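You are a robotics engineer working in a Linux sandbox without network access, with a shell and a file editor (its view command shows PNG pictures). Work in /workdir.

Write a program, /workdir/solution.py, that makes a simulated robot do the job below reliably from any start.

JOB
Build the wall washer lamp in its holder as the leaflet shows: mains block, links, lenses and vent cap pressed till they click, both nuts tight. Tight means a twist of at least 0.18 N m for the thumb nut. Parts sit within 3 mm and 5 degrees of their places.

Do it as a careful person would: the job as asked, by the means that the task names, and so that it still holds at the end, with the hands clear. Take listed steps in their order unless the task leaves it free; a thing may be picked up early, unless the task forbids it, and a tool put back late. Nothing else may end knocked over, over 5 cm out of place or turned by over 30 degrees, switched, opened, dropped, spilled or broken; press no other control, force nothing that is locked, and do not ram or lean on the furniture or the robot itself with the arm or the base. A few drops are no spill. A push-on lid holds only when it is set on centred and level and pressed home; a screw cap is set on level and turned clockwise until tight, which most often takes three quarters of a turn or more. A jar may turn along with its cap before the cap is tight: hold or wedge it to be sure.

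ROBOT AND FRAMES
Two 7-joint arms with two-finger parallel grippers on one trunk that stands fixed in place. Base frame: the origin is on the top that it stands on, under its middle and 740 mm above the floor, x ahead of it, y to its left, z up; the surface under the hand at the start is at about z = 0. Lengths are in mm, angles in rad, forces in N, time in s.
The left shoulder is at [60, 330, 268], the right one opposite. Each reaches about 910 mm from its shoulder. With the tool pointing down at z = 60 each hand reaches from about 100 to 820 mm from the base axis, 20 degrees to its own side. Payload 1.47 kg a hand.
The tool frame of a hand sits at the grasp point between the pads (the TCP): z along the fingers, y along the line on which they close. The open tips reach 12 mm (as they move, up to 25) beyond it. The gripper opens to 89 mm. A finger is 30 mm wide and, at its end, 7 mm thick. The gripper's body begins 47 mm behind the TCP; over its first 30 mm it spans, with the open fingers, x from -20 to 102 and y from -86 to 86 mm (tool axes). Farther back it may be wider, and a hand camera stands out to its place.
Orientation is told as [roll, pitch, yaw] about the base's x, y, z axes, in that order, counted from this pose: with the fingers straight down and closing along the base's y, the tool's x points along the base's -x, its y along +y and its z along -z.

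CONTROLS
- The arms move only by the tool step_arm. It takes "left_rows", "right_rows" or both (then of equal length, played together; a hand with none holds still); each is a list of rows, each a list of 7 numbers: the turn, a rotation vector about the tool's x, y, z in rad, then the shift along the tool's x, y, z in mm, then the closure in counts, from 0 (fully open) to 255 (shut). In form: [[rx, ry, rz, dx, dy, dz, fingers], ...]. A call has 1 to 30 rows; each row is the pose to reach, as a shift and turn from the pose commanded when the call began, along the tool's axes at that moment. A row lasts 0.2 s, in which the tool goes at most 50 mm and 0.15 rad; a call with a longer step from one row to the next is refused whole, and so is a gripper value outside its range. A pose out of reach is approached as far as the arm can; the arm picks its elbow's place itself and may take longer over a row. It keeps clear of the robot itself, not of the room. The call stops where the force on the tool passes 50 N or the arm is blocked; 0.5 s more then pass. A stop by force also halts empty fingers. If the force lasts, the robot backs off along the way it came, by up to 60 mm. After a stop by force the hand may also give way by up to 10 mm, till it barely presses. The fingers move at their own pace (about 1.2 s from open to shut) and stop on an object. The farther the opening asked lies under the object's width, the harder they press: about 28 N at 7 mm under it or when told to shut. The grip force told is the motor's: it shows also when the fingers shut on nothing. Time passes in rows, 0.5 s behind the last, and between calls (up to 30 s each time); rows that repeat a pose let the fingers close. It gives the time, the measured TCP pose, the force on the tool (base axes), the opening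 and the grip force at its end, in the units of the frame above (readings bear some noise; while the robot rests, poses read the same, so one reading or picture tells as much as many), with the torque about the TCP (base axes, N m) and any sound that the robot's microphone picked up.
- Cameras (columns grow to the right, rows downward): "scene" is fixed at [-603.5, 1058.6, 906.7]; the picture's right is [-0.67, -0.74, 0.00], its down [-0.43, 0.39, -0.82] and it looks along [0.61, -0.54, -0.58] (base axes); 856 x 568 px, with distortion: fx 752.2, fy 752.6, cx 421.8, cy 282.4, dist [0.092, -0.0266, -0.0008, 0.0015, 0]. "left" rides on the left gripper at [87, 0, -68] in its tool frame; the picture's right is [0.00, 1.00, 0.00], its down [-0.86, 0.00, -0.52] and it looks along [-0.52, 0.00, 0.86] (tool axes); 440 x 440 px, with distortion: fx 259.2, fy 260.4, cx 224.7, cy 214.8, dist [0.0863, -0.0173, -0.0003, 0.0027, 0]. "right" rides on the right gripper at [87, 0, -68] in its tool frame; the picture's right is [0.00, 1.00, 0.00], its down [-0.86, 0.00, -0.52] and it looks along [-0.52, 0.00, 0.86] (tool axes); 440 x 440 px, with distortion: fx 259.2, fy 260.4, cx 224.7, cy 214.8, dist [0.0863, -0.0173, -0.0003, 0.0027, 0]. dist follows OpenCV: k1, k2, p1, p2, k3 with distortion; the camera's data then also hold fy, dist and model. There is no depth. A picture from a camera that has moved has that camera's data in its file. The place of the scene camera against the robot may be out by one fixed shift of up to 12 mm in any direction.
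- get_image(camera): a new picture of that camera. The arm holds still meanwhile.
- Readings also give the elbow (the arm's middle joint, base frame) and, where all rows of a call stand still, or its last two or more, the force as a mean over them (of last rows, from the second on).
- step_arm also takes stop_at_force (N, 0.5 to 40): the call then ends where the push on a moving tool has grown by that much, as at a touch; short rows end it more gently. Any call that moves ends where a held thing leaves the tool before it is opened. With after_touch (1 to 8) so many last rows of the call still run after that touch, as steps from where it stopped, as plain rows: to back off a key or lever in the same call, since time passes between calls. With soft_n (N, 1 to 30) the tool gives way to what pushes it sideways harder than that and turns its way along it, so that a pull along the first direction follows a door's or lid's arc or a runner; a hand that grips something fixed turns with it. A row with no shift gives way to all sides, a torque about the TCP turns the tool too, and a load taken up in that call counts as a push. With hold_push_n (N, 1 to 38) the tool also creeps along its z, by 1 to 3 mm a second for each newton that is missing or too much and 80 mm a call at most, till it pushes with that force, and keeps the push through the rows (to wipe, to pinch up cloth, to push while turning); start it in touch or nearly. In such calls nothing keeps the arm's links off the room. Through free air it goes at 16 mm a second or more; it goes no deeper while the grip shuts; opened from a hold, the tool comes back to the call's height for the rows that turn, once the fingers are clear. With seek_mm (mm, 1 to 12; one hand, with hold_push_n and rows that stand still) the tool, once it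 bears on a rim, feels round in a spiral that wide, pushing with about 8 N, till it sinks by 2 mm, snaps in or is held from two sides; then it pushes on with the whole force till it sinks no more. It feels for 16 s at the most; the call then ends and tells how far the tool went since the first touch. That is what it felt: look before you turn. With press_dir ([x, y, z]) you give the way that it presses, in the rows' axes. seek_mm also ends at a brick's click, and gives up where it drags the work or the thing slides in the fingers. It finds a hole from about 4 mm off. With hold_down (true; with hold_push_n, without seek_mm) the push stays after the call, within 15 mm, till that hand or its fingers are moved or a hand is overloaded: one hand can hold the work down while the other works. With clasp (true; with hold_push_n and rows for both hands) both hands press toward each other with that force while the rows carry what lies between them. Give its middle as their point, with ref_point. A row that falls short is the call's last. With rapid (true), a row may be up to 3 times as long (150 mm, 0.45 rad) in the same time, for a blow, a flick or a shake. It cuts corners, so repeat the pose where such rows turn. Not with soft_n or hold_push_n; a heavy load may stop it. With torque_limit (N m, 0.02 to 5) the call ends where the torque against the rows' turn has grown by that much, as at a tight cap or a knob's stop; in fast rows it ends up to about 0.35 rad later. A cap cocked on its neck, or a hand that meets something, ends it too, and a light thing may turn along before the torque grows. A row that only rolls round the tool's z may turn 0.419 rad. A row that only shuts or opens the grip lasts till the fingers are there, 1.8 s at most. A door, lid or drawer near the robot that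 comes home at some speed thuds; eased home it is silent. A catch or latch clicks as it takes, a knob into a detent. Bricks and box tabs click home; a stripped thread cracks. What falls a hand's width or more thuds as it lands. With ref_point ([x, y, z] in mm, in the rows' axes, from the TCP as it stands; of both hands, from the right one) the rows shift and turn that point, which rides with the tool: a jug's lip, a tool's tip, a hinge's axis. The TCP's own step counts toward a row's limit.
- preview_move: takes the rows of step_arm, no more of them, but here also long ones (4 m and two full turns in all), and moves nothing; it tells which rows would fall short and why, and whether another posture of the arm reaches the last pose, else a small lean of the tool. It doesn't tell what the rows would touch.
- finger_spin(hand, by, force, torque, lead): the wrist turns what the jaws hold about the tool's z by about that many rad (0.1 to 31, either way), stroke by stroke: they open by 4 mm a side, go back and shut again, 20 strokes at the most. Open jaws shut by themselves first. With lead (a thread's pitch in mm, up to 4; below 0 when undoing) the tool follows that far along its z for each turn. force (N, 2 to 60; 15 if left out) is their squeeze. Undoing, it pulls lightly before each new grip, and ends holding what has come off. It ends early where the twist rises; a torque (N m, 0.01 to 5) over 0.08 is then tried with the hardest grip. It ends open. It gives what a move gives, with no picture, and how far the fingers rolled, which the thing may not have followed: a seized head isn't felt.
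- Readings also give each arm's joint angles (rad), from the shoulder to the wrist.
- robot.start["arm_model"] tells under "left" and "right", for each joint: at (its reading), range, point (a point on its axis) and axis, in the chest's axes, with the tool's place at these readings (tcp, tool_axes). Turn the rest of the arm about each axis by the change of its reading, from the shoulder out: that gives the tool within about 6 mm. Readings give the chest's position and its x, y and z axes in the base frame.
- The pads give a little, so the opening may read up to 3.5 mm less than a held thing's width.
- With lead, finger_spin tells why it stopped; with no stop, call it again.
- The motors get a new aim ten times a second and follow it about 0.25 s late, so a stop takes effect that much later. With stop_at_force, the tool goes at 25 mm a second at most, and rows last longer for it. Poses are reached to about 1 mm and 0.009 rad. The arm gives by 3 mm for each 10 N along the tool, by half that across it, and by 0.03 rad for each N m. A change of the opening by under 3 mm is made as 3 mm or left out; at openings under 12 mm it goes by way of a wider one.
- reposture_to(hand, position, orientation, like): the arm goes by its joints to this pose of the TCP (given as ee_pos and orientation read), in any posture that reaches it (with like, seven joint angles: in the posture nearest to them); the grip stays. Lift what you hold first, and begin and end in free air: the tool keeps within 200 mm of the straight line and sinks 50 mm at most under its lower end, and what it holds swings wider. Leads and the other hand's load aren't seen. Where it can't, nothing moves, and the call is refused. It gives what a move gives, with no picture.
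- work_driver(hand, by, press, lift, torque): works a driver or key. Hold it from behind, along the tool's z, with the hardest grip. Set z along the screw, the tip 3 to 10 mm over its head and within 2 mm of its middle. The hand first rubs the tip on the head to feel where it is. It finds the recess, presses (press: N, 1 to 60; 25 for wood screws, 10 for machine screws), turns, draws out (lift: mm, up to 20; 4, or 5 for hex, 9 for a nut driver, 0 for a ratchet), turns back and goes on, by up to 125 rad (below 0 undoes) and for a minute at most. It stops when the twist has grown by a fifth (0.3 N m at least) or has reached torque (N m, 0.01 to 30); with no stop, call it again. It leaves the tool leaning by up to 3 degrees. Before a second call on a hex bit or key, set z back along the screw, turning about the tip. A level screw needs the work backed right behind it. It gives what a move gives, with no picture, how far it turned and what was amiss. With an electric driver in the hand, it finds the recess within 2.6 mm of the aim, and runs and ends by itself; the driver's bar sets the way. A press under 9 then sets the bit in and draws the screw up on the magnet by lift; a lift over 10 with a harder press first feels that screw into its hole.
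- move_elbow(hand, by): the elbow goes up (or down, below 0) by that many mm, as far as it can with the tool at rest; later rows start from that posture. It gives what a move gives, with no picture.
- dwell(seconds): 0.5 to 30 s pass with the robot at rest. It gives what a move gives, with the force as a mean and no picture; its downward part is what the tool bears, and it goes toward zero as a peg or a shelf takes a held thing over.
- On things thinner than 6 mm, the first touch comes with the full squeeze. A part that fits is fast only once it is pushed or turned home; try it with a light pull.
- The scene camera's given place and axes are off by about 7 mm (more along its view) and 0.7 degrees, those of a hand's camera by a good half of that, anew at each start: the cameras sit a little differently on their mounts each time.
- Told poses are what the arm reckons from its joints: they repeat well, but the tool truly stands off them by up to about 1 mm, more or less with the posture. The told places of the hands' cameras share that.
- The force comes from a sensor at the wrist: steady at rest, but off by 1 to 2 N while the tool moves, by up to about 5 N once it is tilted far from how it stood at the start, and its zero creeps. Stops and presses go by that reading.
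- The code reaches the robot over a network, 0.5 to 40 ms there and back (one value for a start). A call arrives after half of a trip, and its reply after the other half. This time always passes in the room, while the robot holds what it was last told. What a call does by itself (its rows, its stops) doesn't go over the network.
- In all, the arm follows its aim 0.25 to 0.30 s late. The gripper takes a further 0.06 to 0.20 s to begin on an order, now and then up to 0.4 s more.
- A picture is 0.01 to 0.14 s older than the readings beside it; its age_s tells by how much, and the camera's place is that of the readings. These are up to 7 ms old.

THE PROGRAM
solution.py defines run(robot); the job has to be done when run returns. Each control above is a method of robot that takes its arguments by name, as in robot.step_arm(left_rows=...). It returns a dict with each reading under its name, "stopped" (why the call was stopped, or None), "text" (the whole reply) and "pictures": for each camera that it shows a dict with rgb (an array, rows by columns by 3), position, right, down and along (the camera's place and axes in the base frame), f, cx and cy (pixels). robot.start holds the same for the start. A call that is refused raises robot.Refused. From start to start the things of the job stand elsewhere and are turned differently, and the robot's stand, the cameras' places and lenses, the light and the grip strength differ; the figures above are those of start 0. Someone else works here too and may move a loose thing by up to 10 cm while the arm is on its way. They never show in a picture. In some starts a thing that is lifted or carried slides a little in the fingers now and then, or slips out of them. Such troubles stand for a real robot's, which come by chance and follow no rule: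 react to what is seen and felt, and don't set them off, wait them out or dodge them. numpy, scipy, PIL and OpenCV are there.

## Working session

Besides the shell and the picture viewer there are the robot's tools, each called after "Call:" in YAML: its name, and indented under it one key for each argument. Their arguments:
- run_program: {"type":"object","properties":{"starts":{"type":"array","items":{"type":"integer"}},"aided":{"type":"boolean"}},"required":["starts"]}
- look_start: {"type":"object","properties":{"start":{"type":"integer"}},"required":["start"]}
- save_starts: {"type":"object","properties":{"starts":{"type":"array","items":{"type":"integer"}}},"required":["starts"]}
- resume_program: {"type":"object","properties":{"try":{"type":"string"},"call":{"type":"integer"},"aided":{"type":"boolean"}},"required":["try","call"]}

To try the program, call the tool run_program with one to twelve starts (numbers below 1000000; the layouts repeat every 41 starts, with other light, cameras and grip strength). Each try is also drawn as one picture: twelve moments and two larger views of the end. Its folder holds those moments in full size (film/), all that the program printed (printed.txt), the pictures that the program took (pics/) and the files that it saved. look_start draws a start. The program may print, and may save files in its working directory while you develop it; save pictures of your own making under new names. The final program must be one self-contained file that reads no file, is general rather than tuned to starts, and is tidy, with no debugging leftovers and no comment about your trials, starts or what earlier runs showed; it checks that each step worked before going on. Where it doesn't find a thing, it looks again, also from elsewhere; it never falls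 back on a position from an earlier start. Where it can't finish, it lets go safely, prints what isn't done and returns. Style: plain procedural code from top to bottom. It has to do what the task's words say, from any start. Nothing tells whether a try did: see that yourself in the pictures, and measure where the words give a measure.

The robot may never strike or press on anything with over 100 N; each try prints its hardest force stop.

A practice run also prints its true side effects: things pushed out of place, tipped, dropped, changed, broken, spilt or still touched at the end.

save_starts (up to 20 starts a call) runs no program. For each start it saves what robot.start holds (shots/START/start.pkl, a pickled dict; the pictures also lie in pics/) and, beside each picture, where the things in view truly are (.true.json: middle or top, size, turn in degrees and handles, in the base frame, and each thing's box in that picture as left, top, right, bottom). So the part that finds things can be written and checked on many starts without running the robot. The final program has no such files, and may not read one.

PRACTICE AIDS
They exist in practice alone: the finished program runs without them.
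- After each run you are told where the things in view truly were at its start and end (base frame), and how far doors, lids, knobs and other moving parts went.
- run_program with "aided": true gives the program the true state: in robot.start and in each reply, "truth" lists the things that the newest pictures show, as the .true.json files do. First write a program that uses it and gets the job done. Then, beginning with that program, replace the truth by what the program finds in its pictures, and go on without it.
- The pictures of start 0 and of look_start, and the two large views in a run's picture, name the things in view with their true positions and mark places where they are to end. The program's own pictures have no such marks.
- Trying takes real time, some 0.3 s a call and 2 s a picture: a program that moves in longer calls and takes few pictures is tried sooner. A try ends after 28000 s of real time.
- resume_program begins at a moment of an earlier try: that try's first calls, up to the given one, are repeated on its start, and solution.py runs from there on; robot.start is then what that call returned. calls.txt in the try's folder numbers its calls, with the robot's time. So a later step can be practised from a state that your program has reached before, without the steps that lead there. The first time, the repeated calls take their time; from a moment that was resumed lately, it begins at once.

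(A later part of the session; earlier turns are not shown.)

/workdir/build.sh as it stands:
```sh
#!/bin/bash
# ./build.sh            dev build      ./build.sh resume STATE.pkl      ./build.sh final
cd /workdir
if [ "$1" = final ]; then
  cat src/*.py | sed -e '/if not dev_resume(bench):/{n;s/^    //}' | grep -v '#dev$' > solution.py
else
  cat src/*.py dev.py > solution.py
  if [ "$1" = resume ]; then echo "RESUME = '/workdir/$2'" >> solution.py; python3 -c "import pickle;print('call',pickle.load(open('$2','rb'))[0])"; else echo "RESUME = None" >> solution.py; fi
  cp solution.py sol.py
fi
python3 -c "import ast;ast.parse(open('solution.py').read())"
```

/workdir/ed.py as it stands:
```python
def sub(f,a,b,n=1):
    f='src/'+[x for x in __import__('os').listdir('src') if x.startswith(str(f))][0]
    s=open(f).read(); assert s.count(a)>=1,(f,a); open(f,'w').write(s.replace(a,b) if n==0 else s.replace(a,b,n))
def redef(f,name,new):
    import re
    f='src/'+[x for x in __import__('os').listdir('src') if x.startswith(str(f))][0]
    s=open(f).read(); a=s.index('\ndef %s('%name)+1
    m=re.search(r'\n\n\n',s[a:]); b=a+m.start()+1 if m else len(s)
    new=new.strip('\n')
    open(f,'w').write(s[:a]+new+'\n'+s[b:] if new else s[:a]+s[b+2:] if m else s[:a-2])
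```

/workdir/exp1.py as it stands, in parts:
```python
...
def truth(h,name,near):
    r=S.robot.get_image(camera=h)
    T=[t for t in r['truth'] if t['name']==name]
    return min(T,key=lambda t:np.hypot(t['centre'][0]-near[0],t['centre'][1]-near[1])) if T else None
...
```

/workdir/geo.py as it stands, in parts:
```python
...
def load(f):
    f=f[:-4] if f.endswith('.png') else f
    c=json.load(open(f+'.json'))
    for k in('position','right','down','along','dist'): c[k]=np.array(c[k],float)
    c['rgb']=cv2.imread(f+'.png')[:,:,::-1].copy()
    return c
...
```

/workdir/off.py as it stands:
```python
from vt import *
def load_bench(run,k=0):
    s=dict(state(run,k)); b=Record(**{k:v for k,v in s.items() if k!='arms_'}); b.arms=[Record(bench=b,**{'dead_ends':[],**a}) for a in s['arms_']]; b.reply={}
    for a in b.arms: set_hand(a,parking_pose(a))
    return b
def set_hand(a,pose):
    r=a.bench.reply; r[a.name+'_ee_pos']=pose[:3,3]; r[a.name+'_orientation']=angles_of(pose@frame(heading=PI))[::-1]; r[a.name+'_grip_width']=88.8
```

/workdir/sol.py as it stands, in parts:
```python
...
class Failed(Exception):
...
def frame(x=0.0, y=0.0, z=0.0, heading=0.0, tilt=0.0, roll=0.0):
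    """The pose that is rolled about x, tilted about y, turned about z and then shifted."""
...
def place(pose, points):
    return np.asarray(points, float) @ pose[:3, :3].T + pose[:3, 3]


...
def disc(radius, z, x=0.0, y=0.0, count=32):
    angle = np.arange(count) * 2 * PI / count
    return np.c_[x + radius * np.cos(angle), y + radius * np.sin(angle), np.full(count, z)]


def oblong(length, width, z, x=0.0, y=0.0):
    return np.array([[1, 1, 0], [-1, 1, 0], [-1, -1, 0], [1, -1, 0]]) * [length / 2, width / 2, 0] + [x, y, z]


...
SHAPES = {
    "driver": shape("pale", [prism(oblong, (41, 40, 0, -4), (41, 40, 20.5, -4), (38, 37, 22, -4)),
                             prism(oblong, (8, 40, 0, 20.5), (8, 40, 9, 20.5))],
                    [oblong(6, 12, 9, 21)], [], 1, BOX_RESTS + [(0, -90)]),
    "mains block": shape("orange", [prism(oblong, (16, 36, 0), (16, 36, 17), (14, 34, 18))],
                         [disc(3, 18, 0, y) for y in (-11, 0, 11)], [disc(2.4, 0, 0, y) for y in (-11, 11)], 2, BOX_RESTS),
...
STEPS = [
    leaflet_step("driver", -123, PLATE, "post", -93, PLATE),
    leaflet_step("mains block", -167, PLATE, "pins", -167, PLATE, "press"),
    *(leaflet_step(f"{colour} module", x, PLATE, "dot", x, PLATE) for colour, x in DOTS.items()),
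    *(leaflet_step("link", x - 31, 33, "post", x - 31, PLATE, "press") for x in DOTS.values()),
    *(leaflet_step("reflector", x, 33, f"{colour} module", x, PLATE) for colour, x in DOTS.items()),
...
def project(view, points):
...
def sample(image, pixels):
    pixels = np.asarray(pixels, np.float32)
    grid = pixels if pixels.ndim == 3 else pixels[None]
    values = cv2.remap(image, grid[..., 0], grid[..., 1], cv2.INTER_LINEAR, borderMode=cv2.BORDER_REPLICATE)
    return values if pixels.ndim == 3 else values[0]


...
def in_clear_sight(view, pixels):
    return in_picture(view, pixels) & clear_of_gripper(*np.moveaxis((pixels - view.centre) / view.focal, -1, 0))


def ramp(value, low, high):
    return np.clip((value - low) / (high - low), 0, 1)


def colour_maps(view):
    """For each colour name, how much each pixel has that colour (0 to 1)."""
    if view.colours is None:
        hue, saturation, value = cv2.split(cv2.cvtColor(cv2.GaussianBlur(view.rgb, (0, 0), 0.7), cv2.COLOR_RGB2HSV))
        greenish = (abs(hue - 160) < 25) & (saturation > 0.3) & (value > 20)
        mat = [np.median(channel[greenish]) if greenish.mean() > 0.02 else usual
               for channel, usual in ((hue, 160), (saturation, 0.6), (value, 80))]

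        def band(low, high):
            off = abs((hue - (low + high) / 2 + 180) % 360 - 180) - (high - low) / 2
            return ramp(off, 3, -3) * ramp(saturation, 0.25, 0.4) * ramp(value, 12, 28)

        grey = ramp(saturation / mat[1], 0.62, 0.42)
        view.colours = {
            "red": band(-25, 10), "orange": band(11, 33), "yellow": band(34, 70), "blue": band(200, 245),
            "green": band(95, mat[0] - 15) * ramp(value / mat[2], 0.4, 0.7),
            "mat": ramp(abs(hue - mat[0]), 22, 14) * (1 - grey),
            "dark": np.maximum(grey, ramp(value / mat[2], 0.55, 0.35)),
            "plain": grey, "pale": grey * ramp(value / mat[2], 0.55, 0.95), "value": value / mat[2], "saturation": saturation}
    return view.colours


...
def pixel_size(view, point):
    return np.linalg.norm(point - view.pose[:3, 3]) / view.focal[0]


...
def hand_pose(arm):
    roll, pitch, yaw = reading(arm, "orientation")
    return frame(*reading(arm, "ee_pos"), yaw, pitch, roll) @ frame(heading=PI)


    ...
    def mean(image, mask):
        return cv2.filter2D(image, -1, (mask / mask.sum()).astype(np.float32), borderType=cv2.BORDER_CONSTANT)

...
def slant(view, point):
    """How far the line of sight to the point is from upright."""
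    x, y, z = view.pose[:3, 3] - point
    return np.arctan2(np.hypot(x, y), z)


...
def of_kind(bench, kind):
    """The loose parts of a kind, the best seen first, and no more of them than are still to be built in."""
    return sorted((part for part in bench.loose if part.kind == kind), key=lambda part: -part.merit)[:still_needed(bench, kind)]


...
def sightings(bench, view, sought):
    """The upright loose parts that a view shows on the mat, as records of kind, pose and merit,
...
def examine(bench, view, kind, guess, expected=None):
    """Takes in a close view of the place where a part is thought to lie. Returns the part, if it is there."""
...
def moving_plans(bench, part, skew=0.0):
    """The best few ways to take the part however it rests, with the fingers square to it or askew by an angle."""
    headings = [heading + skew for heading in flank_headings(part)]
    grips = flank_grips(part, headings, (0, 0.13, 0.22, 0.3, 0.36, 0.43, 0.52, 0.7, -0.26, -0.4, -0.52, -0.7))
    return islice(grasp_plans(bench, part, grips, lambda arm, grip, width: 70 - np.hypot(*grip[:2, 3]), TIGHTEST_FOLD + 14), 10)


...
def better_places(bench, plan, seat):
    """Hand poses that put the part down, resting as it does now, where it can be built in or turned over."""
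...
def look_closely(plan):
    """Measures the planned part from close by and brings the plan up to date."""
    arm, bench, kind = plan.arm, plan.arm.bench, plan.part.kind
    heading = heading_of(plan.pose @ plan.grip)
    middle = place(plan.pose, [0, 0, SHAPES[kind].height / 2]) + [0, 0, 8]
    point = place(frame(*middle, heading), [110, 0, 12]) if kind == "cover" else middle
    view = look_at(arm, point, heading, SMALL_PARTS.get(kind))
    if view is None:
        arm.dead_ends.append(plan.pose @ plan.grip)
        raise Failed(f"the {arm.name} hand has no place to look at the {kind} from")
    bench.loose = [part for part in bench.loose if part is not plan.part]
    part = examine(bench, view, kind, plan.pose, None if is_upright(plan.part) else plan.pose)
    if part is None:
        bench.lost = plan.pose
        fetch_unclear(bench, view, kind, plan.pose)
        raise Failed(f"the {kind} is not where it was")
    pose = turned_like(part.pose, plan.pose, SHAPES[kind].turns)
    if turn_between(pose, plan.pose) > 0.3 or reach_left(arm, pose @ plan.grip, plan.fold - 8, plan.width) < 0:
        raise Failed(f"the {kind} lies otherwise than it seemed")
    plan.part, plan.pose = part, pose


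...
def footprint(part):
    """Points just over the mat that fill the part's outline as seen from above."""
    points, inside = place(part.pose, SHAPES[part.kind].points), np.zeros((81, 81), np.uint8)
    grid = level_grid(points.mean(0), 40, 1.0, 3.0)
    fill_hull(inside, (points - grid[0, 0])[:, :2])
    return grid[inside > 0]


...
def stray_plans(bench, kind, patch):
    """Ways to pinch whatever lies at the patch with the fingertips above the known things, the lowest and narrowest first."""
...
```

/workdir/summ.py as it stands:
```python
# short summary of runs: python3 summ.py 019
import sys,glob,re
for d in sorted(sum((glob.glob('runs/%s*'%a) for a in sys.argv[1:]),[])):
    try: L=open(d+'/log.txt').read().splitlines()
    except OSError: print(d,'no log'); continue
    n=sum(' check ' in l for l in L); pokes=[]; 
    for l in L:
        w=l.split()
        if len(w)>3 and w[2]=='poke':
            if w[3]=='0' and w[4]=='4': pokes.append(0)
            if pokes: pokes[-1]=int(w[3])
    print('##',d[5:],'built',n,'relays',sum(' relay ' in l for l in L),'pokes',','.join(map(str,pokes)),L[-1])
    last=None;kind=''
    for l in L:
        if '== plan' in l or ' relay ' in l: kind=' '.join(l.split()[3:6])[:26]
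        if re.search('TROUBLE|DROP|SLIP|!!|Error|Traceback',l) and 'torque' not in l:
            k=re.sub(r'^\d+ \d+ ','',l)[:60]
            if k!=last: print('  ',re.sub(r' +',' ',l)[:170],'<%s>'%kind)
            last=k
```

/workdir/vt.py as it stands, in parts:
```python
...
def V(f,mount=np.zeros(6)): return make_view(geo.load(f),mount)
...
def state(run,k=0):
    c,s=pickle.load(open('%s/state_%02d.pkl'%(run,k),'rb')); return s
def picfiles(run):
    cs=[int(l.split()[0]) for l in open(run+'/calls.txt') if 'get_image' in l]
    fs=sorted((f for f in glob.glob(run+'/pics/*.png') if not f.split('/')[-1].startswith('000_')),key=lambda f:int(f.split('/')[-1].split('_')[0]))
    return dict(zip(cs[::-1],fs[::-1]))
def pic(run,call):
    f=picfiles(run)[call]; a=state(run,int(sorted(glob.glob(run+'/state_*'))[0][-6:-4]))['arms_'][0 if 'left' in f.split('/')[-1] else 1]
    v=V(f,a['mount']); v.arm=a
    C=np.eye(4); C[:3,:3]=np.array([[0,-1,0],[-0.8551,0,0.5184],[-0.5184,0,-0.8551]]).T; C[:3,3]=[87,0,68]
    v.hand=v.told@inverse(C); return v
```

View /workdir/v/a.png

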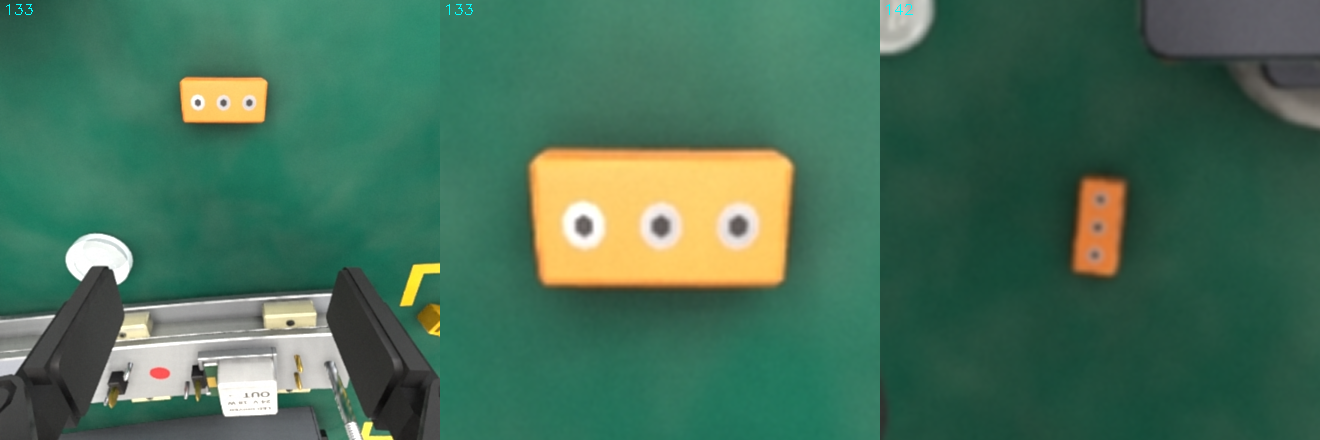

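```bash
cd /workdir && cat > t23.py <<'E'
from off import *
import ast,collections
sol.note=lambda *a:None
names={'mains':'mains block','link':'link','module':'red module','driver':'driver','lens':'lens','nut':'nut','cap':'vent cap','reflector':'reflector','cover':'cover'}
pts={'mains block':np.vstack([oblong(11,w,18) for w in (11,30)]),'link':np.vstack([oblong(l,13,14) for l in (2,8,14)]),'red module':np.vstack([oblong(26,32,9),oblong(0,32,9)]),
 'driver':oblong(30,32,22,-4),'lens':disc(16,12,count=8),'nut':disc(9,18,count=8),'vent cap':disc(5,16,count=8),'reflector':disc(17.6,20,count=8),'cover':np.vstack([oblong(l,46,41) for l in (40,140,260)])}
out=[]
runs=sorted(glob.glob('runs/02[5-9]*')+glob.glob('runs/03*'))[int(sys.argv[1])::2] if (sys:=__import__('sys')) else 0
for r in runs:
    if not os.path.exists(r+'/truth.txt') or not glob.glob(r+'/state_*'): continue
    F=picfiles(r); st=state(r,int(sorted(glob.glob(r+'/state_*'))[0][-6:-4]))
    for l in open(r+'/truth.txt'):
        c,T=ast.literal_eval(l)
        if c not in F: continue
        v=V(F[c],st['arms_'][0 if 'left' in F[c].split('/')[-1] else 1]['mount'])
        if v.pose[2,3]<115: continue
        hsv=None
        for t in T:
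            k=next((k for n,k in names.items() if n in t['name']),None)
            if k is None or t['tilt']!=0 or t['foot_top_z'][0]>2: continue
            pose=frame(*t['centre'][:2],0,np.radians(t['yaw'])); P=place(pose,pts[k]); px=project(v,P)
            if not in_clear_sight(v,px).all() or slant(v,P.mean(0))>0.7 or pixel_size(v,P.mean(0))>0.9: continue
            if v.pose[2,3]<135 and abs(px.mean(0)[0]-220)>60: continue
            C=colour_maps(v); rgb=np.median(sample(v.rgb,px),0)
            if k=='red module': k=['red','green','blue'][int(np.argmax(rgb))]+' module'
            h,s,val=cv2.cvtColor(rgb[None,None].astype(np.float32),cv2.COLOR_RGB2HSV)[0,0]
            out.append((r[5:],c,k,float(np.median(sample(C[SHAPES[k].colour],px))),h,s,val,rgb,t['centre']))
pickle.dump(out,open('col%s.pkl'%sys.argv[1],'wb'))
E
(python3 t23.py 0 & python3 t23.py 1; wait) ; cat > t24.py <<'E'
import pickle,numpy as np
O=pickle.load(open('col0.pkl','rb'))+pickle.load(open('col1.pkl','rb'))
np.set_printoptions(precision=2,suppress=True,linewidth=200)
for k in sorted({o[2] for o in O}):
    R=[o for o in O if o[2]==k]; A=np.array([o[3:7] for o in R],float); h=(A[:,1]+30)%360-30
    q=[0,1,5,50,95,99,100]
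    print(k,len(R),'bad',(A[:,0]<0.6).sum(),'hue',np.percentile(h,q).round(),'sat',np.percentile(A[:,2],q[:4]),'val',np.percentile(A[:,3],[0,5,50,95,100]).round())
    print('   ',[(o[0][:3]+o[0][9:],o[1],round(o[3],1),o[7].round().astype(int).tolist()) for o in sorted(R,key=lambda o:o[3])[:4] if o[3]<0.8])
E
python3 t24.py
```

```text
blue module 125 bad 0 hue [208. 211. 215. 217. 219. 219. 219.] sat [0.61 0.67 0.7  0.77] val [143. 167. 220. 255. 255.]
    []
driver 149 bad 0 hue [-28.   2.  18.  44. 199. 240. 317.] sat [0.   0.   0.   0.04] val [122. 188. 230. 255. 255.]
    []
green module 112 bad 0 hue [123. 123. 124. 126. 129. 130. 131.] sat [0.51 0.56 0.61 0.67] val [ 96. 147. 197. 248. 255.]
    []
lens 313 bad 0 hue [ 31.  37.  45. 155. 202. 205. 207.] sat [0.   0.01 0.01 0.03] val [168. 179. 215. 253. 255.]
    []
link 356 bad 1 hue [29. 38. 40. 44. 49. 55. 59.] sat [0.29 0.49 0.57 0.72] val [ 64. 174. 224. 255. 255.]
    [('03326', 541, 0.4, [118, 101, 84]), ('0271', 387, 0.6, [87, 82, 45])]
mains block 148 bad 24 hue [21. 22. 22. 25. 44. 49. 52.] sat [0.5  0.52 0.55 0.69] val [115. 186. 230. 255. 255.]
    [('03555', 133, 0.0, [255, 205, 105]), ('03555', 152, 0.0, [255, 205, 105]), ('03555', 170, 0.0, [255, 202, 103]), ('03555', 188, 0.0, [255, 216, 112])]
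nut 154 bad 0 hue [ -5.   7.  22.  63. 219. 281. 318.] sat [0.   0.   0.   0.03] val [122. 156. 206. 254. 255.]
    []
red module 119 bad 0 hue [-1. -1. -0.  1.  1.  1.  1.] sat [0.7  0.71 0.73 0.8 ] val [141. 176. 213. 253. 255.]
    []
reflector 264 bad 0 hue [-16.   9.  21.  68. 190. 283. 326.] sat [0.   0.01 0.02 0.06] val [ 28.  49.  67.  87. 107.]
    []
vent cap 15 bad 0 hue [28. 29. 30. 38. 81. 86. 88.] sat [0.01 0.01 0.02 0.07] val [175. 183. 210. 252. 254.]
    []
```

```bash
cd /workdir && python3 - <<'E'
from ed import *
sub(2,'''            "red": band(-25, 10), "orange": band(11, 33), "yellow": band(34, 70), "blue": band(200, 245),
''','''            "red": band(-25, 10), "yellow": band(34, 70), "blue": band(200, 245),
            "orange": np.maximum(band(11, 33), band(11, 58) * ramp(value, 244, 251)),
''')
sub(2,'''"""For each colour name, how much each pixel has that colour (0 to 1)."""''','''"""For each colour name, how much each pixel has that colour (0 to 1). Overexposed orange looks yellow."""''')
sub(7,'''        bench.lost = plan.pose
        fetch_unclear''','''        bench.lost = plan.pose
        arm.dead_ends += [hand_pose(arm), plan.pose @ plan.grip]
        fetch_unclear''')
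E
./build.sh; cat > smoke.py <<'E'
from off import *
sol.note=lambda *a:None
b=load_bench('runs/035_start55',1)
for c in (133,152,188):
    v=pic('runs/035_start55',c); print([(p.kind,round(p.merit,2)) for p in sightings(b,v,[])], examine(b,v,'mains block',frame(96,89)).pose[:2,3])
b=load_bench('runs/035_start51',1); st=STEPS[1]; seat=b.lamp@st.seat; part=of_kind(b,st.kind)[0]
plan=next(moving_plans(b,part)); print(next(better_places(b,plan,seat))[:3,3], len(stray_plans(b,st.kind,footprint(part))))
b.loose=[p for p in b.loose if p is not part]; print(len(stray_plans(b,st.kind,footprint(part))))
E
python3 smoke.py
```

```text
[('mains block', np.float64(0.99)), ('lens', np.float64(0.57))] [96.58 88.1 ]
[('mains block', np.float64(0.99)), ('lens', np.float64(0.63))] [96.53 88.42]
[('mains block', np.float64(0.99)), ('lens', np.float64(0.59))] [96.72 88.02]
[410.   490.    27.04] 0
38
```

Call:
run_program:
  starts: [51,55,62,63,66,71,45,56,64,68,73,76]
  aided: true

```text
start 51: the program ran to its end; ended at 1777 s after 1098 calls; force stops 0; side effects: none; picture: runs/036_start51/film.png
truly, at the start (base frame, mm): led driver middle [154.0, 731.0, 11.0], turned -31.0 degrees; led module middle [322.0, 696.0, 7.0], turned -52.0 degrees; reflector middle [467.0, -81.0, 10.0], turned -155.0 degrees; led module middle [201.0, 523.0, 7.0], turned -100.0 degrees; reflector middle [259.0, -31.0, 10.0], turned 68.0 degrees; led module middle [370.0, 574.0, 7.0], turned 136.0 degrees; reflector middle [118.0, 207.0, 10.0], turned 89.0 degrees; lamp cover middle [384.0, 232.0, 26.0], turned 85.0 degrees; mains block middle [445.0, 500.0, 9.0], turned -145.0 degrees; bridge link middle [125.0, 485.0, 7.0], turned 111.0 degrees; collimator lens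 middle [75.0, -223.0, 8.0], turned -135.0 degrees; bridge link middle [307.0, 357.0, 7.0], turned 2.0 degrees; collimator lens middle [71.0, -95.0, 8.0], turned 132.0 degrees; bridge link middle [322.0, 470.0, 7.0], turned 136.0 degrees; collimator lens middle [2.0, 101.0, 8.0], turned 48.0 degrees; thumb nut middle [340.0, -24.0, 9.0], turned 105.0 degrees
truly, at the end (base frame, mm): lamp cover middle [234.0, 253.0, 49.0], turned -90.0 degrees; collimator lens middle [235.0, 145.0, 57.0], turned 157.0 degrees; collimator lens middle [236.0, 269.0, 57.0], turned 132.0 degrees; collimator lens middle [234.0, 206.0, 57.0], turned -154.0 degrees; thumb nut middle [234.0, 102.0, 75.0], turned -127.0 degrees; thumb nut middle [235.0, 398.0, 75.0], turned 96.0 degrees; vent cap middle [234.0, 339.0, 74.0], turned -32.0 degrees
The lamp is built.

start 55: the program ran to its end; ended at 1551 s after 895 calls; force stops 0; side effects: none; picture: runs/036_start55/film.png
truly, at the start (base frame, mm): led driver middle [407.0, 409.0, 11.0], turned -92.0 degrees; led module middle [280.0, 295.0, 7.0], turned -96.0 degrees; reflector middle [408.0, -222.0, 10.0], turned 94.0 degrees; led module middle [447.0, 478.0, 7.0], turned 179.0 degrees; reflector middle [351.0, -459.0, 10.0], turned 157.0 degrees; led module middle [326.0, 422.0, 7.0], turned 143.0 degrees; reflector middle [202.0, -233.0, 10.0], turned -136.0 degrees; lamp cover middle [441.0, -3.0, 26.0], turned -85.0 degrees; mains block middle [97.0, 88.0, 9.0], turned 174.0 degrees; bridge link middle [375.0, 537.0, 7.0], turned 129.0 degrees; collimator lens middle [194.0, -458.0, 8.0], turned 99.0 degrees; bridge link middle [264.0, 231.0, 7.0], turned -109.0 degrees; collimator lens middle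 [270.0, -348.0, 8.0], turned -160.0 degrees; bridge link middle [294.0, 356.0, 7.0], turned 127.0 degrees; collimator lens middle [185.0, -1.0, 8.0], turned 130.0 degrees; thumb nut middle [293.0, -245.0, 9.0], turned -65.0 degrees
truly, at the end (base frame, mm): lamp cover middle [285.0, 5.0, 49.0], turned -90.0 degrees; collimator lens middle [285.0, -104.0, 57.0], turned -126.0 degrees; collimator lens middle [286.0, 19.0, 57.0], turned 178.0 degrees; collimator lens middle [285.0, -43.0, 57.0], turned 108.0 degrees; thumb nut middle [284.0, -148.0, 75.0], turned -132.0 degrees; thumb nut middle [285.0, 148.0, 75.0], turned 139.0 degrees; vent cap middle [285.0, 91.0, 74.0], turned 79.0 degrees
The lamp is built.

start 62: the program ran to its end; ended at 1821 s after 1125 calls; force stops 0; side effects: none; picture: runs/036_start62/film.png
truly, at the start (base frame, mm): led driver middle [184.0, 445.0, 11.0], turned 139.0 degrees; led module middle [172.0, 534.0, 7.0], turned -46.0 degrees; reflector middle [599.0, -195.0, 10.0], turned 91.0 degrees; led module middle [382.0, 334.0, 7.0], turned 40.0 degrees; reflector middle [426.0, -428.0, 10.0], turned -144.0 degrees; led module middle [350.0, 550.0, 7.0], turned -73.0 degrees; reflector middle [87.0, 123.0, 10.0], turned -65.0 degrees; lamp cover middle [438.0, 100.0, 26.0], turned -85.0 degrees; mains block middle [231.0, 373.0, 9.0], turned 107.0 degrees; bridge link middle [186.0, 103.0, 7.0], turned -129.0 degrees; collimator lens middle [249.0, -255.0, 8.0], turned -3.0 degrees; bridge link middle [317.0, 344.0, 7.0], turned -90.0 degrees; collimator lens middle [314.0, -339.0, 8.0], turned -77.0 degrees; bridge link middle [471.0, 381.0, 7.0], turned 172.0 degrees; collimator lens middle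 [306.0, -203.0, 8.0], turned -92.0 degrees; thumb nut middle [389.0, -101.0, 9.0], turned 49.0 degrees
truly, at the end (base frame, mm): lamp cover middle [285.0, 104.0, 49.0], turned -91.0 degrees; collimator lens middle [285.0, 59.0, 57.0], turned -25.0 degrees; collimator lens middle [285.0, -3.0, 57.0], turned 11.0 degrees; collimator lens middle [286.0, 120.0, 57.0], turned -114.0 degrees; thumb nut middle [286.0, 249.0, 75.0], turned -16.0 degrees; thumb nut middle [284.0, -47.0, 75.0], turned 96.0 degrees; vent cap middle [286.0, 190.0, 74.0], turned -137.0 degrees
The lamp is built.

start 63: the program ran to its end; ended at 1551 s after 901 calls; force stops 0; side effects: none; picture: runs/036_start63/film.png
truly, at the start (base frame, mm): led module middle [269.0, 131.0, 7.0], turned -72.0 degrees; reflector middle [449.0, -491.0, 10.0], turned 2.0 degrees; led module middle [609.0, 111.0, 7.0], turned 134.0 degrees; reflector middle [353.0, -385.0, 10.0], turned 116.0 degrees; led module middle [460.0, 64.0, 7.0], turned 159.0 degrees; reflector middle [356.0, -574.0, 10.0], turned 132.0 degrees; lamp cover middle [437.0, -164.0, 26.0], turned 86.0 degrees; mains block middle [453.0, 265.0, 9.0], turned 85.0 degrees; bridge link middle [620.0, 187.0, 7.0], turned 133.0 degrees; collimator lens middle [110.0, -438.0, 8.0], turned 8.0 degrees; bridge link middle [352.0, 249.0, 7.0], turned -155.0 degrees; collimator lens middle [252.0, -408.0, 8.0], turned -174.0 degrees; bridge link middle [366.0, 372.0, 7.0], turned -51.0 degrees; collimator lens middle [320.0, -479.0, 8.0], turned 87.0 degrees; thumb nut middle [501.0, -445.0, 9.0], turned -151.0 degrees; vent cap middle [502.0, -396.0, 8.0], turned 106.0 degrees
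truly, at the end (base frame, mm): lamp cover middle [284.0, -95.0, 49.0], turned -90.0 degrees; collimator lens middle [285.0, -144.0, 57.0], turned -149.0 degrees; collimator lens middle [284.0, -205.0, 57.0], turned -63.0 degrees; collimator lens middle [284.0, -80.0, 57.0], turned -154.0 degrees; thumb nut middle [285.0, -247.0, 75.0], turned 39.0 degrees; thumb nut middle [284.0, 49.0, 75.0], turned -65.0 degrees; vent cap middle [284.0, -9.0, 74.0], turned -118.0 degrees
The lamp is built.

start 66: the program ran to its end; ended at 1844 s after 1069 calls; force stops 0; side effects: none; picture: runs/036_start66/film.png
truly, at the start (base frame, mm): led driver middle [111.0, 28.0, 11.0], turned 124.0 degrees; led module middle [605.0, 128.0, 7.0], turned 32.0 degrees; reflector middle [455.0, -511.0, 10.0], turned -25.0 degrees; led module middle [330.0, 68.0, 7.0], turned -107.0 degrees; reflector middle [352.0, -585.0, 10.0], turned 156.0 degrees; led module middle [221.0, 291.0, 7.0], turned 86.0 degrees; reflector middle [126.0, -476.0, 10.0], turned -22.0 degrees; lamp cover middle [442.0, -253.0, 26.0], turned -88.0 degrees; mains block middle [246.0, 54.0, 9.0], turned -135.0 degrees; bridge link middle [327.0, 224.0, 7.0], turned 80.0 degrees; collimator lens middle [387.0, -505.0, 8.0], turned -123.0 degrees; bridge link middle [450.0, 196.0, 7.0], turned 89.0 degrees; collimator lens middle [155.0, -232.0, 8.0], turned -21.0 degrees; bridge link middle [212.0, 155.0, 7.0], turned -174.0 degrees; collimator lens middle [514.0, -612.0, 8.0], turned 1.0 degrees; thumb nut middle [189.0, -394.0, 9.0], turned 144.0 degrees
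truly, at the end (base frame, mm): led driver middle [285.0, -118.0, 35.0], turned -90.0 degrees; led module middle [286.0, -180.0, 31.0], turned -90.0 degrees; led module middle [286.0, -243.0, 31.0], turned -90.0 degrees; reflector middle [287.0, -243.0, 43.0], turned -69.0 degrees; led module middle [286.0, -305.0, 31.0], turned 90.0 degrees; reflector middle [286.0, -305.0, 43.0], turned -176.0 degrees; lamp cover middle [286.0, -194.0, 49.0], turned -90.0 degrees; mains block middle [286.0, -75.0, 33.0], turned -90.0 degrees; bridge link middle [286.0, -211.0, 40.0], turned 90.0 degrees; collimator lens middle [287.0, -243.0, 57.0], turned -10.0 degrees; bridge link middle [285.0, -273.0, 40.0], turned 90.0 degrees; collimator lens middle [286.0, -305.0, 57.0], turned -19.0 degrees; bridge link middle [286.0, -149.0, 40.0], turned 89.0 degrees; collimator lens middle [287.0, -180.0, 57.0], turned 91.0 degrees; thumb nut middle [285.0, -347.0, 75.0], turned 52.0 degrees; thumb nut middle [286.0, -51.0, 75.0], turned 50.0 degrees
The lamp is built.

start 71: the program ran to its end; ended at 1826 s after 1105 calls; force stops 0; side effects: none; picture: runs/036_start71/film.png
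truly, at the start (base frame, mm): led driver middle [227.0, 412.0, 11.0], turned -43.0 degrees; led module middle [146.0, -34.0, 7.0], turned -107.0 degrees; reflector middle [323.0, -328.0, 10.0], turned 48.0 degrees; led module middle [528.0, 282.0, 7.0], turned 59.0 degrees; reflector middle [504.0, -472.0, 10.0], turned 177.0 degrees; led module middle [149.0, 51.0, 7.0], turned 155.0 degrees; reflector middle [315.0, -504.0, 10.0], turned 60.0 degrees; lamp cover middle [425.0, 21.0, 26.0], turned -78.0 degrees; mains block middle [276.0, 240.0, 9.0], turned -14.0 degrees; bridge link middle [443.0, 247.0, 7.0], turned 178.0 degrees; collimator lens middle [555.0, -321.0, 8.0], turned -118.0 degrees; bridge link middle [282.0, 561.0, 7.0], turned -27.0 degrees; collimator lens middle [383.0, -403.0, 8.0], turned 42.0 degrees; bridge link middle [410.0, 428.0, 7.0], turned 122.0 degrees; thumb nut middle [415.0, -250.0, 9.0], turned -108.0 degrees; thumb nut middle [190.0, -141.0, 9.0], turned -80.0 degrees
truly, at the end (base frame, mm): lamp cover middle [284.0, 5.0, 49.0], turned -90.0 degrees; collimator lens middle [284.0, 21.0, 57.0], turned -27.0 degrees; collimator lens middle [284.0, -42.0, 57.0], turned 155.0 degrees; collimator lens middle [284.0, -104.0, 57.0], turned -3.0 degrees; thumb nut middle [285.0, -147.0, 75.0], turned -63.0 degrees; thumb nut middle [284.0, 149.0, 75.0], turned -126.0 degrees; vent cap middle [284.0, 91.0, 74.0], turned -112.0 degrees
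The lamp is built.

start 45: the program ran to its end; ended at 1649 s after 944 calls; force stops 0; side effects: none; picture: runs/036_start45/film.png
truly, at the start (base frame, mm): led driver middle [131.0, 147.0, 11.0], turned 19.0 degrees; led module middle [287.0, 527.0, 7.0], turned -106.0 degrees; reflector middle [77.0, -201.0, 10.0], turned 16.0 degrees; led module middle [357.0, 562.0, 7.0], turned 97.0 degrees; reflector middle [181.0, -66.0, 10.0], turned 26.0 degrees; led module middle [408.0, 362.0, 7.0], turned -170.0 degrees; reflector middle [293.0, -171.0, 10.0], turned 66.0 degrees; lamp cover middle [428.0, 133.0, 26.0], turned -77.0 degrees; mains block middle [549.0, 386.0, 9.0], turned 3.0 degrees; bridge link middle [192.0, 334.0, 7.0], turned -146.0 degrees; collimator lens middle [113.0, -29.0, 8.0], turned -104.0 degrees; bridge link middle [113.0, 264.0, 7.0], turned 128.0 degrees; collimator lens middle [617.0, -159.0, 8.0], turned -74.0 degrees; bridge link middle [375.0, 454.0, 7.0], turned 90.0 degrees; collimator lens middle [270.0, -257.0, 8.0], turned -83.0 degrees; thumb nut middle [119.0, 79.0, 9.0], turned 133.0 degrees
truly, at the end (base frame, mm): lamp cover middle [285.0, 104.0, 49.0], turned -90.0 degrees; collimator lens middle [285.0, -5.0, 57.0], turned -171.0 degrees; collimator lens middle [285.0, 120.0, 57.0], turned 60.0 degrees; collimator lens middle [285.0, 56.0, 57.0], turned -105.0 degrees; thumb nut middle [284.0, -48.0, 75.0], turned 134.0 degrees; thumb nut middle [285.0, 248.0, 75.0], turned -171.0 degrees; vent cap middle [285.0, 190.0, 74.0], turned -93.0 degrees
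The lamp is built.

start 56: the program ran to its end; ended at 1759 s after 1039 calls; force stops 0; side effects: none; picture: runs/036_start56/film.png
truly, at the start (base frame, mm): led driver middle [219.0, 258.0, 11.0], turned -100.0 degrees; led module middle [104.0, 43.0, 7.0], turned -154.0 degrees; reflector middle [301.0, -497.0, 10.0], turned 37.0 degrees; led module middle [385.0, 267.0, 7.0], turned -98.0 degrees; reflector middle [72.0, -194.0, 10.0], turned -64.0 degrees; led module middle [39.0, 235.0, 7.0], turned 85.0 degrees; reflector middle [196.0, -293.0, 10.0], turned -149.0 degrees; lamp cover middle [383.0, -85.0, 26.0], turned -95.0 degrees; mains block middle [387.0, 331.0, 9.0], turned -150.0 degrees; bridge link middle [307.0, 449.0, 7.0], turned -22.0 degrees; collimator lens middle [397.0, -487.0, 8.0], turned 1.0 degrees; bridge link middle [279.0, 195.0, 7.0], turned 63.0 degrees; collimator lens middle [275.0, -344.0, 8.0], turned 106.0 degrees; bridge link middle [177.0, 329.0, 7.0], turned 69.0 degrees; collimator lens middle [375.0, -326.0, 8.0], turned -61.0 degrees; thumb nut middle [9.0, -200.0, 9.0], turned -176.0 degrees
truly, at the end (base frame, mm): lamp cover middle [236.0, -46.0, 49.0], turned -90.0 degrees; collimator lens middle [236.0, -32.0, 57.0], turned 114.0 degrees; collimator lens middle [235.0, -94.0, 57.0], turned 83.0 degrees; collimator lens middle [235.0, -156.0, 57.0], turned 28.0 degrees; thumb nut middle [235.0, 97.0, 75.0], turned 35.0 degrees; thumb nut middle [235.0, -199.0, 75.0], turned 180.0 degrees; vent cap middle [236.0, 40.0, 74.0], turned 45.0 degrees
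The lamp is built.

start 64: the program ran to its end; ended at 1614 s after 933 calls; force stops 0; side effects: none; picture: runs/036_start64/film.png
truly, at the start (base frame, mm): led driver middle [352.0, 422.0, 11.0], turned -165.0 degrees; led module middle [332.0, 588.0, 7.0], turned 174.0 degrees; reflector middle [162.0, 137.0, 10.0], turned 9.0 degrees; led module middle [252.0, 647.0, 7.0], turned -114.0 degrees; reflector middle [184.0, 68.0, 10.0], turned -99.0 degrees; led module middle [72.0, 512.0, 7.0], turned -97.0 degrees; reflector middle [211.0, -15.0, 10.0], turned 148.0 degrees; lamp cover middle [449.0, 268.0, 26.0], turned -93.0 degrees; mains block middle [314.0, 500.0, 9.0], turned -152.0 degrees; collimator lens middle [288.0, -246.0, 8.0], turned -88.0 degrees; bridge link middle [507.0, 571.0, 7.0], turned 155.0 degrees; collimator lens middle [561.0, -97.0, 8.0], turned -6.0 degrees; bridge link middle [206.0, 412.0, 7.0], turned 102.0 degrees; collimator lens middle [71.0, -67.0, 8.0], turned -111.0 degrees; thumb nut middle [345.0, -235.0, 9.0], turned -177.0 degrees; thumb nut middle [330.0, -100.0, 9.0], turned -55.0 degrees
truly, at the end (base frame, mm): lamp cover middle [284.0, 204.0, 49.0], turned -90.0 degrees; collimator lens middle [284.0, 157.0, 57.0], turned -111.0 degrees; collimator lens middle [284.0, 96.0, 57.0], turned 40.0 degrees; collimator lens middle [284.0, 219.0, 57.0], turned -156.0 degrees; thumb nut middle [285.0, 52.0, 75.0], turned 138.0 degrees; thumb nut middle [285.0, 348.0, 75.0], turned 79.0 degrees; vent cap middle [284.0, 290.0, 74.0], turned -95.0 degrees
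The lamp is built.

start 68: the program ran to its end; ended at 1974 s after 1197 calls; force stops 0; side effects: none; picture: runs/036_start68/film.png
truly, at the start (base frame, mm): led driver middle [220.0, 602.0, 11.0], turned 110.0 degrees; led module middle [447.0, 315.0, 7.0], turned -172.0 degrees; reflector middle [17.0, -231.0, 10.0], turned -2.0 degrees; reflector middle [401.0, -288.0, 10.0], turned 30.0 degrees; led module middle [146.0, 151.0, 7.0], turned -7.0 degrees; reflector middle [279.0, -143.0, 10.0], turned 5.0 degrees; lamp cover middle [352.0, 261.0, 26.0], turned -82.0 degrees; mains block middle [137.0, 248.0, 9.0], turned -86.0 degrees; bridge link middle [85.0, 200.0, 7.0], turned -174.0 degrees; collimator lens middle [99.0, 35.0, 8.0], turned -86.0 degrees; collimator lens middle [522.0, -274.0, 8.0], turned -10.0 degrees; bridge link middle [169.0, 465.0, 7.0], turned 77.0 degrees; collimator lens middle [150.0, -43.0, 8.0], turned 112.0 degrees; thumb nut middle [365.0, 28.0, 9.0], turned -33.0 degrees; thumb nut middle [272.0, -335.0, 9.0], turned 38.0 degrees; vent cap middle [366.0, -120.0, 8.0], turned -78.0 degrees
truly, at the end (base frame, mm): lamp cover middle [235.0, 155.0, 49.0], turned -90.0 degrees; collimator lens middle [235.0, 169.0, 57.0], turned 162.0 degrees; collimator lens middle [235.0, 46.0, 57.0], turned 34.0 degrees; collimator lens middle [236.0, 107.0, 57.0], turned 45.0 degrees; thumb nut middle [234.0, 299.0, 75.0], turned -98.0 degrees; thumb nut middle [235.0, 3.0, 75.0], turned 24.0 degrees; vent cap middle [235.0, 241.0, 74.0], turned -123.0 degrees
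The lamp is built.

start 73: the program ran to its end; ended at 1589 s after 947 calls; force stops 0; side effects: none; picture: runs/036_start73/film.png
truly, at the start (base frame, mm): led driver middle [121.0, 113.0, 11.0], turned 131.0 degrees; led module middle [218.0, 560.0, 7.0], turned 74.0 degrees; reflector middle [226.0, -208.0, 10.0], turned -2.0 degrees; led module middle [155.0, 262.0, 7.0], turned -32.0 degrees; reflector middle [379.0, -405.0, 10.0], turned -151.0 degrees; led module middle [333.0, 459.0, 7.0], turned 138.0 degrees; reflector middle [245.0, -131.0, 10.0], turned -17.0 degrees; lamp cover middle [423.0, 87.0, 26.0], turned -91.0 degrees; bridge link middle [270.0, 576.0, 7.0], turned 90.0 degrees; collimator lens middle [281.0, -342.0, 8.0], turned 46.0 degrees; bridge link middle [456.0, 468.0, 7.0], turned 53.0 degrees; collimator lens middle [93.0, 21.0, 8.0], turned 73.0 degrees; bridge link middle [489.0, 530.0, 7.0], turned -175.0 degrees; collimator lens middle [137.0, -251.0, 8.0], turned 149.0 degrees; thumb nut middle [341.0, -220.0, 9.0], turned 32.0 degrees; thumb nut middle [455.0, -224.0, 9.0], turned 49.0 degrees
truly, at the end (base frame, mm): lamp cover middle [285.0, 104.0, 49.0], turned -90.0 degrees; collimator lens middle [286.0, 58.0, 57.0], turned 135.0 degrees; collimator lens middle [285.0, 119.0, 57.0], turned 163.0 degrees; collimator lens middle [286.0, -5.0, 57.0], turned 149.0 degrees; thumb nut middle [284.0, -47.0, 75.0], turned 77.0 degrees; thumb nut middle [286.0, 249.0, 75.0], turned 85.0 degrees; vent cap middle [286.0, 190.0, 74.0], turned -16.0 degrees
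The lamp is built.

start 76: the program ran to its end; ended at 1962 s after 1198 calls; force stops 0; side effects: none; picture: runs/036_start76/film.png
truly, at the start (base frame, mm): led driver middle [402.0, 430.0, 11.0], turned 127.0 degrees; led module middle [262.0, 308.0, 7.0], turned -146.0 degrees; reflector middle [420.0, -227.0, 10.0], turned 19.0 degrees; led module middle [424.0, 542.0, 7.0], turned 3.0 degrees; reflector middle [113.0, 56.0, 10.0], turned -92.0 degrees; led module middle [180.0, 368.0, 7.0], turned 28.0 degrees; reflector middle [375.0, -127.0, 10.0], turned -1.0 degrees; lamp cover middle [385.0, 76.0, 26.0], turned 85.0 degrees; mains block middle [420.0, 347.0, 9.0], turned -125.0 degrees; collimator lens middle [119.0, -133.0, 8.0], turned 160.0 degrees; bridge link middle [272.0, 482.0, 7.0], turned 99.0 degrees; bridge link middle [66.0, 410.0, 7.0], turned -130.0 degrees; collimator lens middle [382.0, -351.0, 8.0], turned -14.0 degrees; thumb nut middle [193.0, -364.0, 9.0], turned -172.0 degrees; thumb nut middle [95.0, 4.0, 9.0], turned 72.0 degrees; vent cap middle [171.0, -200.0, 8.0], turned -121.0 degrees
truly, at the end (base frame, mm): lamp cover middle [235.0, 55.0, 49.0], turned -90.0 degrees; collimator lens middle [234.0, 70.0, 57.0], turned 160.0 degrees; collimator lens middle [234.0, -54.0, 57.0], turned 59.0 degrees; collimator lens middle [233.0, 8.0, 57.0], turned 76.0 degrees; thumb nut middle [234.0, -97.0, 75.0], turned -1.0 degrees; thumb nut middle [235.0, 199.0, 75.0], turned -41.0 degrees; vent cap middle [236.0, 141.0, 74.0], turned -144.0 degrees
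The lamp is built.
```

```bash
cd /workdir; cp -r src src_036; python3 summ.py 036 | cut -c1-175; python3 dsum.py 036 200 | grep -v "^##"
```

```text
## 036_start45 built 18 relays 4 pokes 0,0,0,0,0,0,0,0,0,0,0,0,0,0,0,0,2,0,0 944 1649 end real 1096
   287 432 !! step_arm () stopped in row 4 (left hand): the held thing left the tool; the commanded pose is now the measured one <plan blue module>
   287 432 DROP blue module [406.4 362.8 83.6] 32.90 stopped in row 4 (left hand): the held thing left the tool; the commanded pose is now the measured one <plan blue module>
   287 432 TROUBLE the blue module left the fingers <plan blue module>
## 036_start51 built 18 relays 5 pokes 0,0,0,0,0,0,0,0,0,0,0,0,0,0,0,0,0,1,0,4,0,4,0,0 1098 1777 end real 1169
   620 855 !! step_arm () stopped in row 7 (left hand): the arm was blocked (arm near the other arm); the commanded pose is now the measured one <plan reflector right>
   620 855 TROUBLE go stopped in row 7 (left hand): the arm was blocked (arm near the other arm); the commanded pose is now the measured one [ -1.19 -12.6 -36.25] <plan reflec
   745 990 TROUBLE the left hand has no place to look at the lens from <lens left [>
## 036_start55 built 18 relays 2 pokes 0,0,0,0,0,0,0,0,3,0,0,0,0,0,0,0,0,0,0,0 895 1552 end real 1051
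## 036_start56 built 18 relays 7 pokes 0,0,0,0,0,0,1,0,0,0,0,0,0,0,0,0,0,0,0,0 1039 1759 end real 1135
## 036_start62 built 18 relays 2 pokes 0,0,21,0,0,0,0,0,0,0,0,0,0,0,0,0,5,0,0,0,1,0 1125 1821 end real 1210
   650 882 TROUBLE no room for the fingers at the reflector <plan reflector right>
   895 1196 TROUBLE the cover does not go into its seat <plan cover right>
   912 1219 TROUBLE the cover is not where it was <plan cover right>
   1081 1761 TROUBLE the vent cap is not where it was <plan vent cap>
## 036_start63 built 18 relays 3 pokes 0,0,0,0,0,0,0,0,0,0,0,0,0,0,0,0,0,0,0 901 1551 end real 1076
   699 963 hover 0 (0 0 0) 0 | off [ 0.7 -0. -3.4] turn 0 tilt 1 SLIP <plan cover right>
## 036_start64 built 18 relays 4 pokes 0,0,0,0,0,0,0,0,0,0,0,0,0,0,0,0,1,0,1,0 933 1614 end real 1084
## 036_start66 built 18 relays 6 pokes 0,0,0,0,0,0,0,0,0,0,0,0,0,0,0,0,7,0,0 1069 1844 end real 1185
   429 638 TROUBLE the link has been moved <plan link right>
   437 651 TROUBLE the link is not where it was <plan link right>
## 036_start68 built 18 relays 6 pokes 0,0,0,0,0,0,0,0,0,0,0,0,0,0,0,0,0,2,0 1197 1974 end real 1275
   109 163 !! step_arm () stopped in row 4 (left hand): the held thing left the tool; the commanded pose is now the measured one <plan driver left>
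   109 163 DROP driver [220. 599. 87.8] 30.80 stopped in row 4 (left hand): the held thing left the tool; the commanded pose is now the measured one <plan driver left>
   109 163 TROUBLE the driver left the fingers <plan driver left>
   442 643 TROUBLE the link has been moved <link left [168.68>
   572 831 hover 0 (0 0 0) 0 | off [-0.6 -0.6 5.3] turn 0 tilt 0 SLIP <plan reflector left>
   944 1489 !! step_arm () stopped in row 5 (left hand): the held thing left the tool; the commanded pose is now the measured one <plan nut left>
   944 1489 DROP nut [ 272.6 -335.2 103. ] 15.60 stopped in row 5 (left hand): the held thing left the tool; the commanded pose is now the measured one <plan nut left>
   944 1489 TROUBLE the nut left the fingers <plan nut left>
   1006 1573 !! step_arm () stopped in row 11 (right hand): the held thing left the tool; the commanded pose is now the measured one <plan nut right>
   1006 1573 DROP nut [ 306.6 -111. 111.2] 14.80 stopped in row 11 (right hand): the held thing left the tool; the commanded pose is now the measured one <plan nut right>
   1006 1573 TROUBLE the nut left the fingers <plan nut right>
   1035 1610 TROUBLE the nut lies otherwise than it seemed <plan nut right>
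## 036_start71 built 18 relays 5 pokes 0,0,0,0,0,0,0,0,0,0,0,0,0,0,0,0,2,0,3,0,0 1105 1826 end real 1210
   317 459 !! step_arm () stopped in row 16 (left hand): the held thing left the tool; the commanded pose is now the measured one <plan green module>
   317 459 DROP green module [299.6 -32.2 98.1] 32.80 stopped in row 16 (left hand): the held thing left the tool; the commanded pose is now the measured one <plan green modul
   317 459 TROUBLE the green module left the fingers <plan green module>
   1073 1781 !! step_arm () stopped in row 2 (left hand): the held thing left the tool; the commanded pose is now the measured one <plan vent cap>
## 036_start73 built 18 relays 4 pokes 0,0,0,0,0,0,0,0,0,0,0,0,0,0,0,0,2,0,0,0 947 1589 end real 1097
   266 386 TROUBLE the right hand has no free way <green module right>
## 036_start76 built 18 relays 8 pokes 0,0,0,0,0,0,0,5,0,2,0,0,0,0,0,0,0,0,0,0,0,0,0 1198 1962 end real 1252
   396 558 TROUBLE the link does not go into its seat <plan link left>
   554 781 TROUBLE the link lies otherwise than it seemed <link left [>
   670 926 !! step_arm () stopped in row 4 (right hand): the held thing left the tool; the commanded pose is now the measured one <plan reflector right>
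   670 926 DROP reflector [ 419.5 -226.9 87.5] 28.80 stopped in row 4 (right hand): the held thing left the tool; the commanded pose is now the measured one <plan reflector ri
   670 926 TROUBLE the reflector left the fingers <plan reflector right>
   691 951 TROUBLE a finger came down on something at the reflector <plan reflector right>
   930 1269 !! step_arm () stopped in row 5 (left hand): the held thing left the tool; the commanded pose is now the measured one <plan cover left>
   930 1269 DROP cover [385.4 82.4 110.2] 48.80 stopped in row 5 (left hand): the held thing left the tool; the commanded pose is now the measured one <plan cover left>
   930 1269 TROUBLE the cover left the fingers <plan cover left>
   287 DROP blue module [406 362 83] 32 stopped in row 4 (left hand > search > OK 325
   620 !! stopped in row 7 (left hand): the arm was blocked (arm near the other arm); the commanded pose  > !go stopped in row 7 (left hand): arm was
   !left hand has no place to look at le
   !no room for fingers at reflector
   !cover does not go into its seat > !cover is not where it was
   !vent cap is not where it was
   !link has been moved > !link is not where it was
   109 DROP driver [220 599 87] 30 stopped in row 4 (left hand): th > search > OK 157
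   !link has been moved
   944 DROP nut [ 272 -335 103 ] 15 stopped in row 5 (left hand): t > search > turn > search > !nut lies otherwise than it seemed > turn*2 > slide > OK 1147
   317 DROP green module [299 -32 98] 32 stopped in row 16 (left ha > stray green module [-11 90 11] 2012 38  > pinch 0 59 64 > search > turn*2 > OK 445
   !right hand has no free way
   !link does not go into its seat
   !link lies otherwise than it seemed
   670 DROP reflector [ 419 -226 87] 28 stopped in row 4 (right han > search > !a finger came down on something at refle > search > OK 735
   930 DROP cover [385 82 110] 48 stopped in row 5 (left hand): the > stray cover [-187 -39 31] 188 44  > pinch 13 13 0 > stray cover [-183 -30 35] 1012 28  > pinch -0 34 0 > search > OK 999
```

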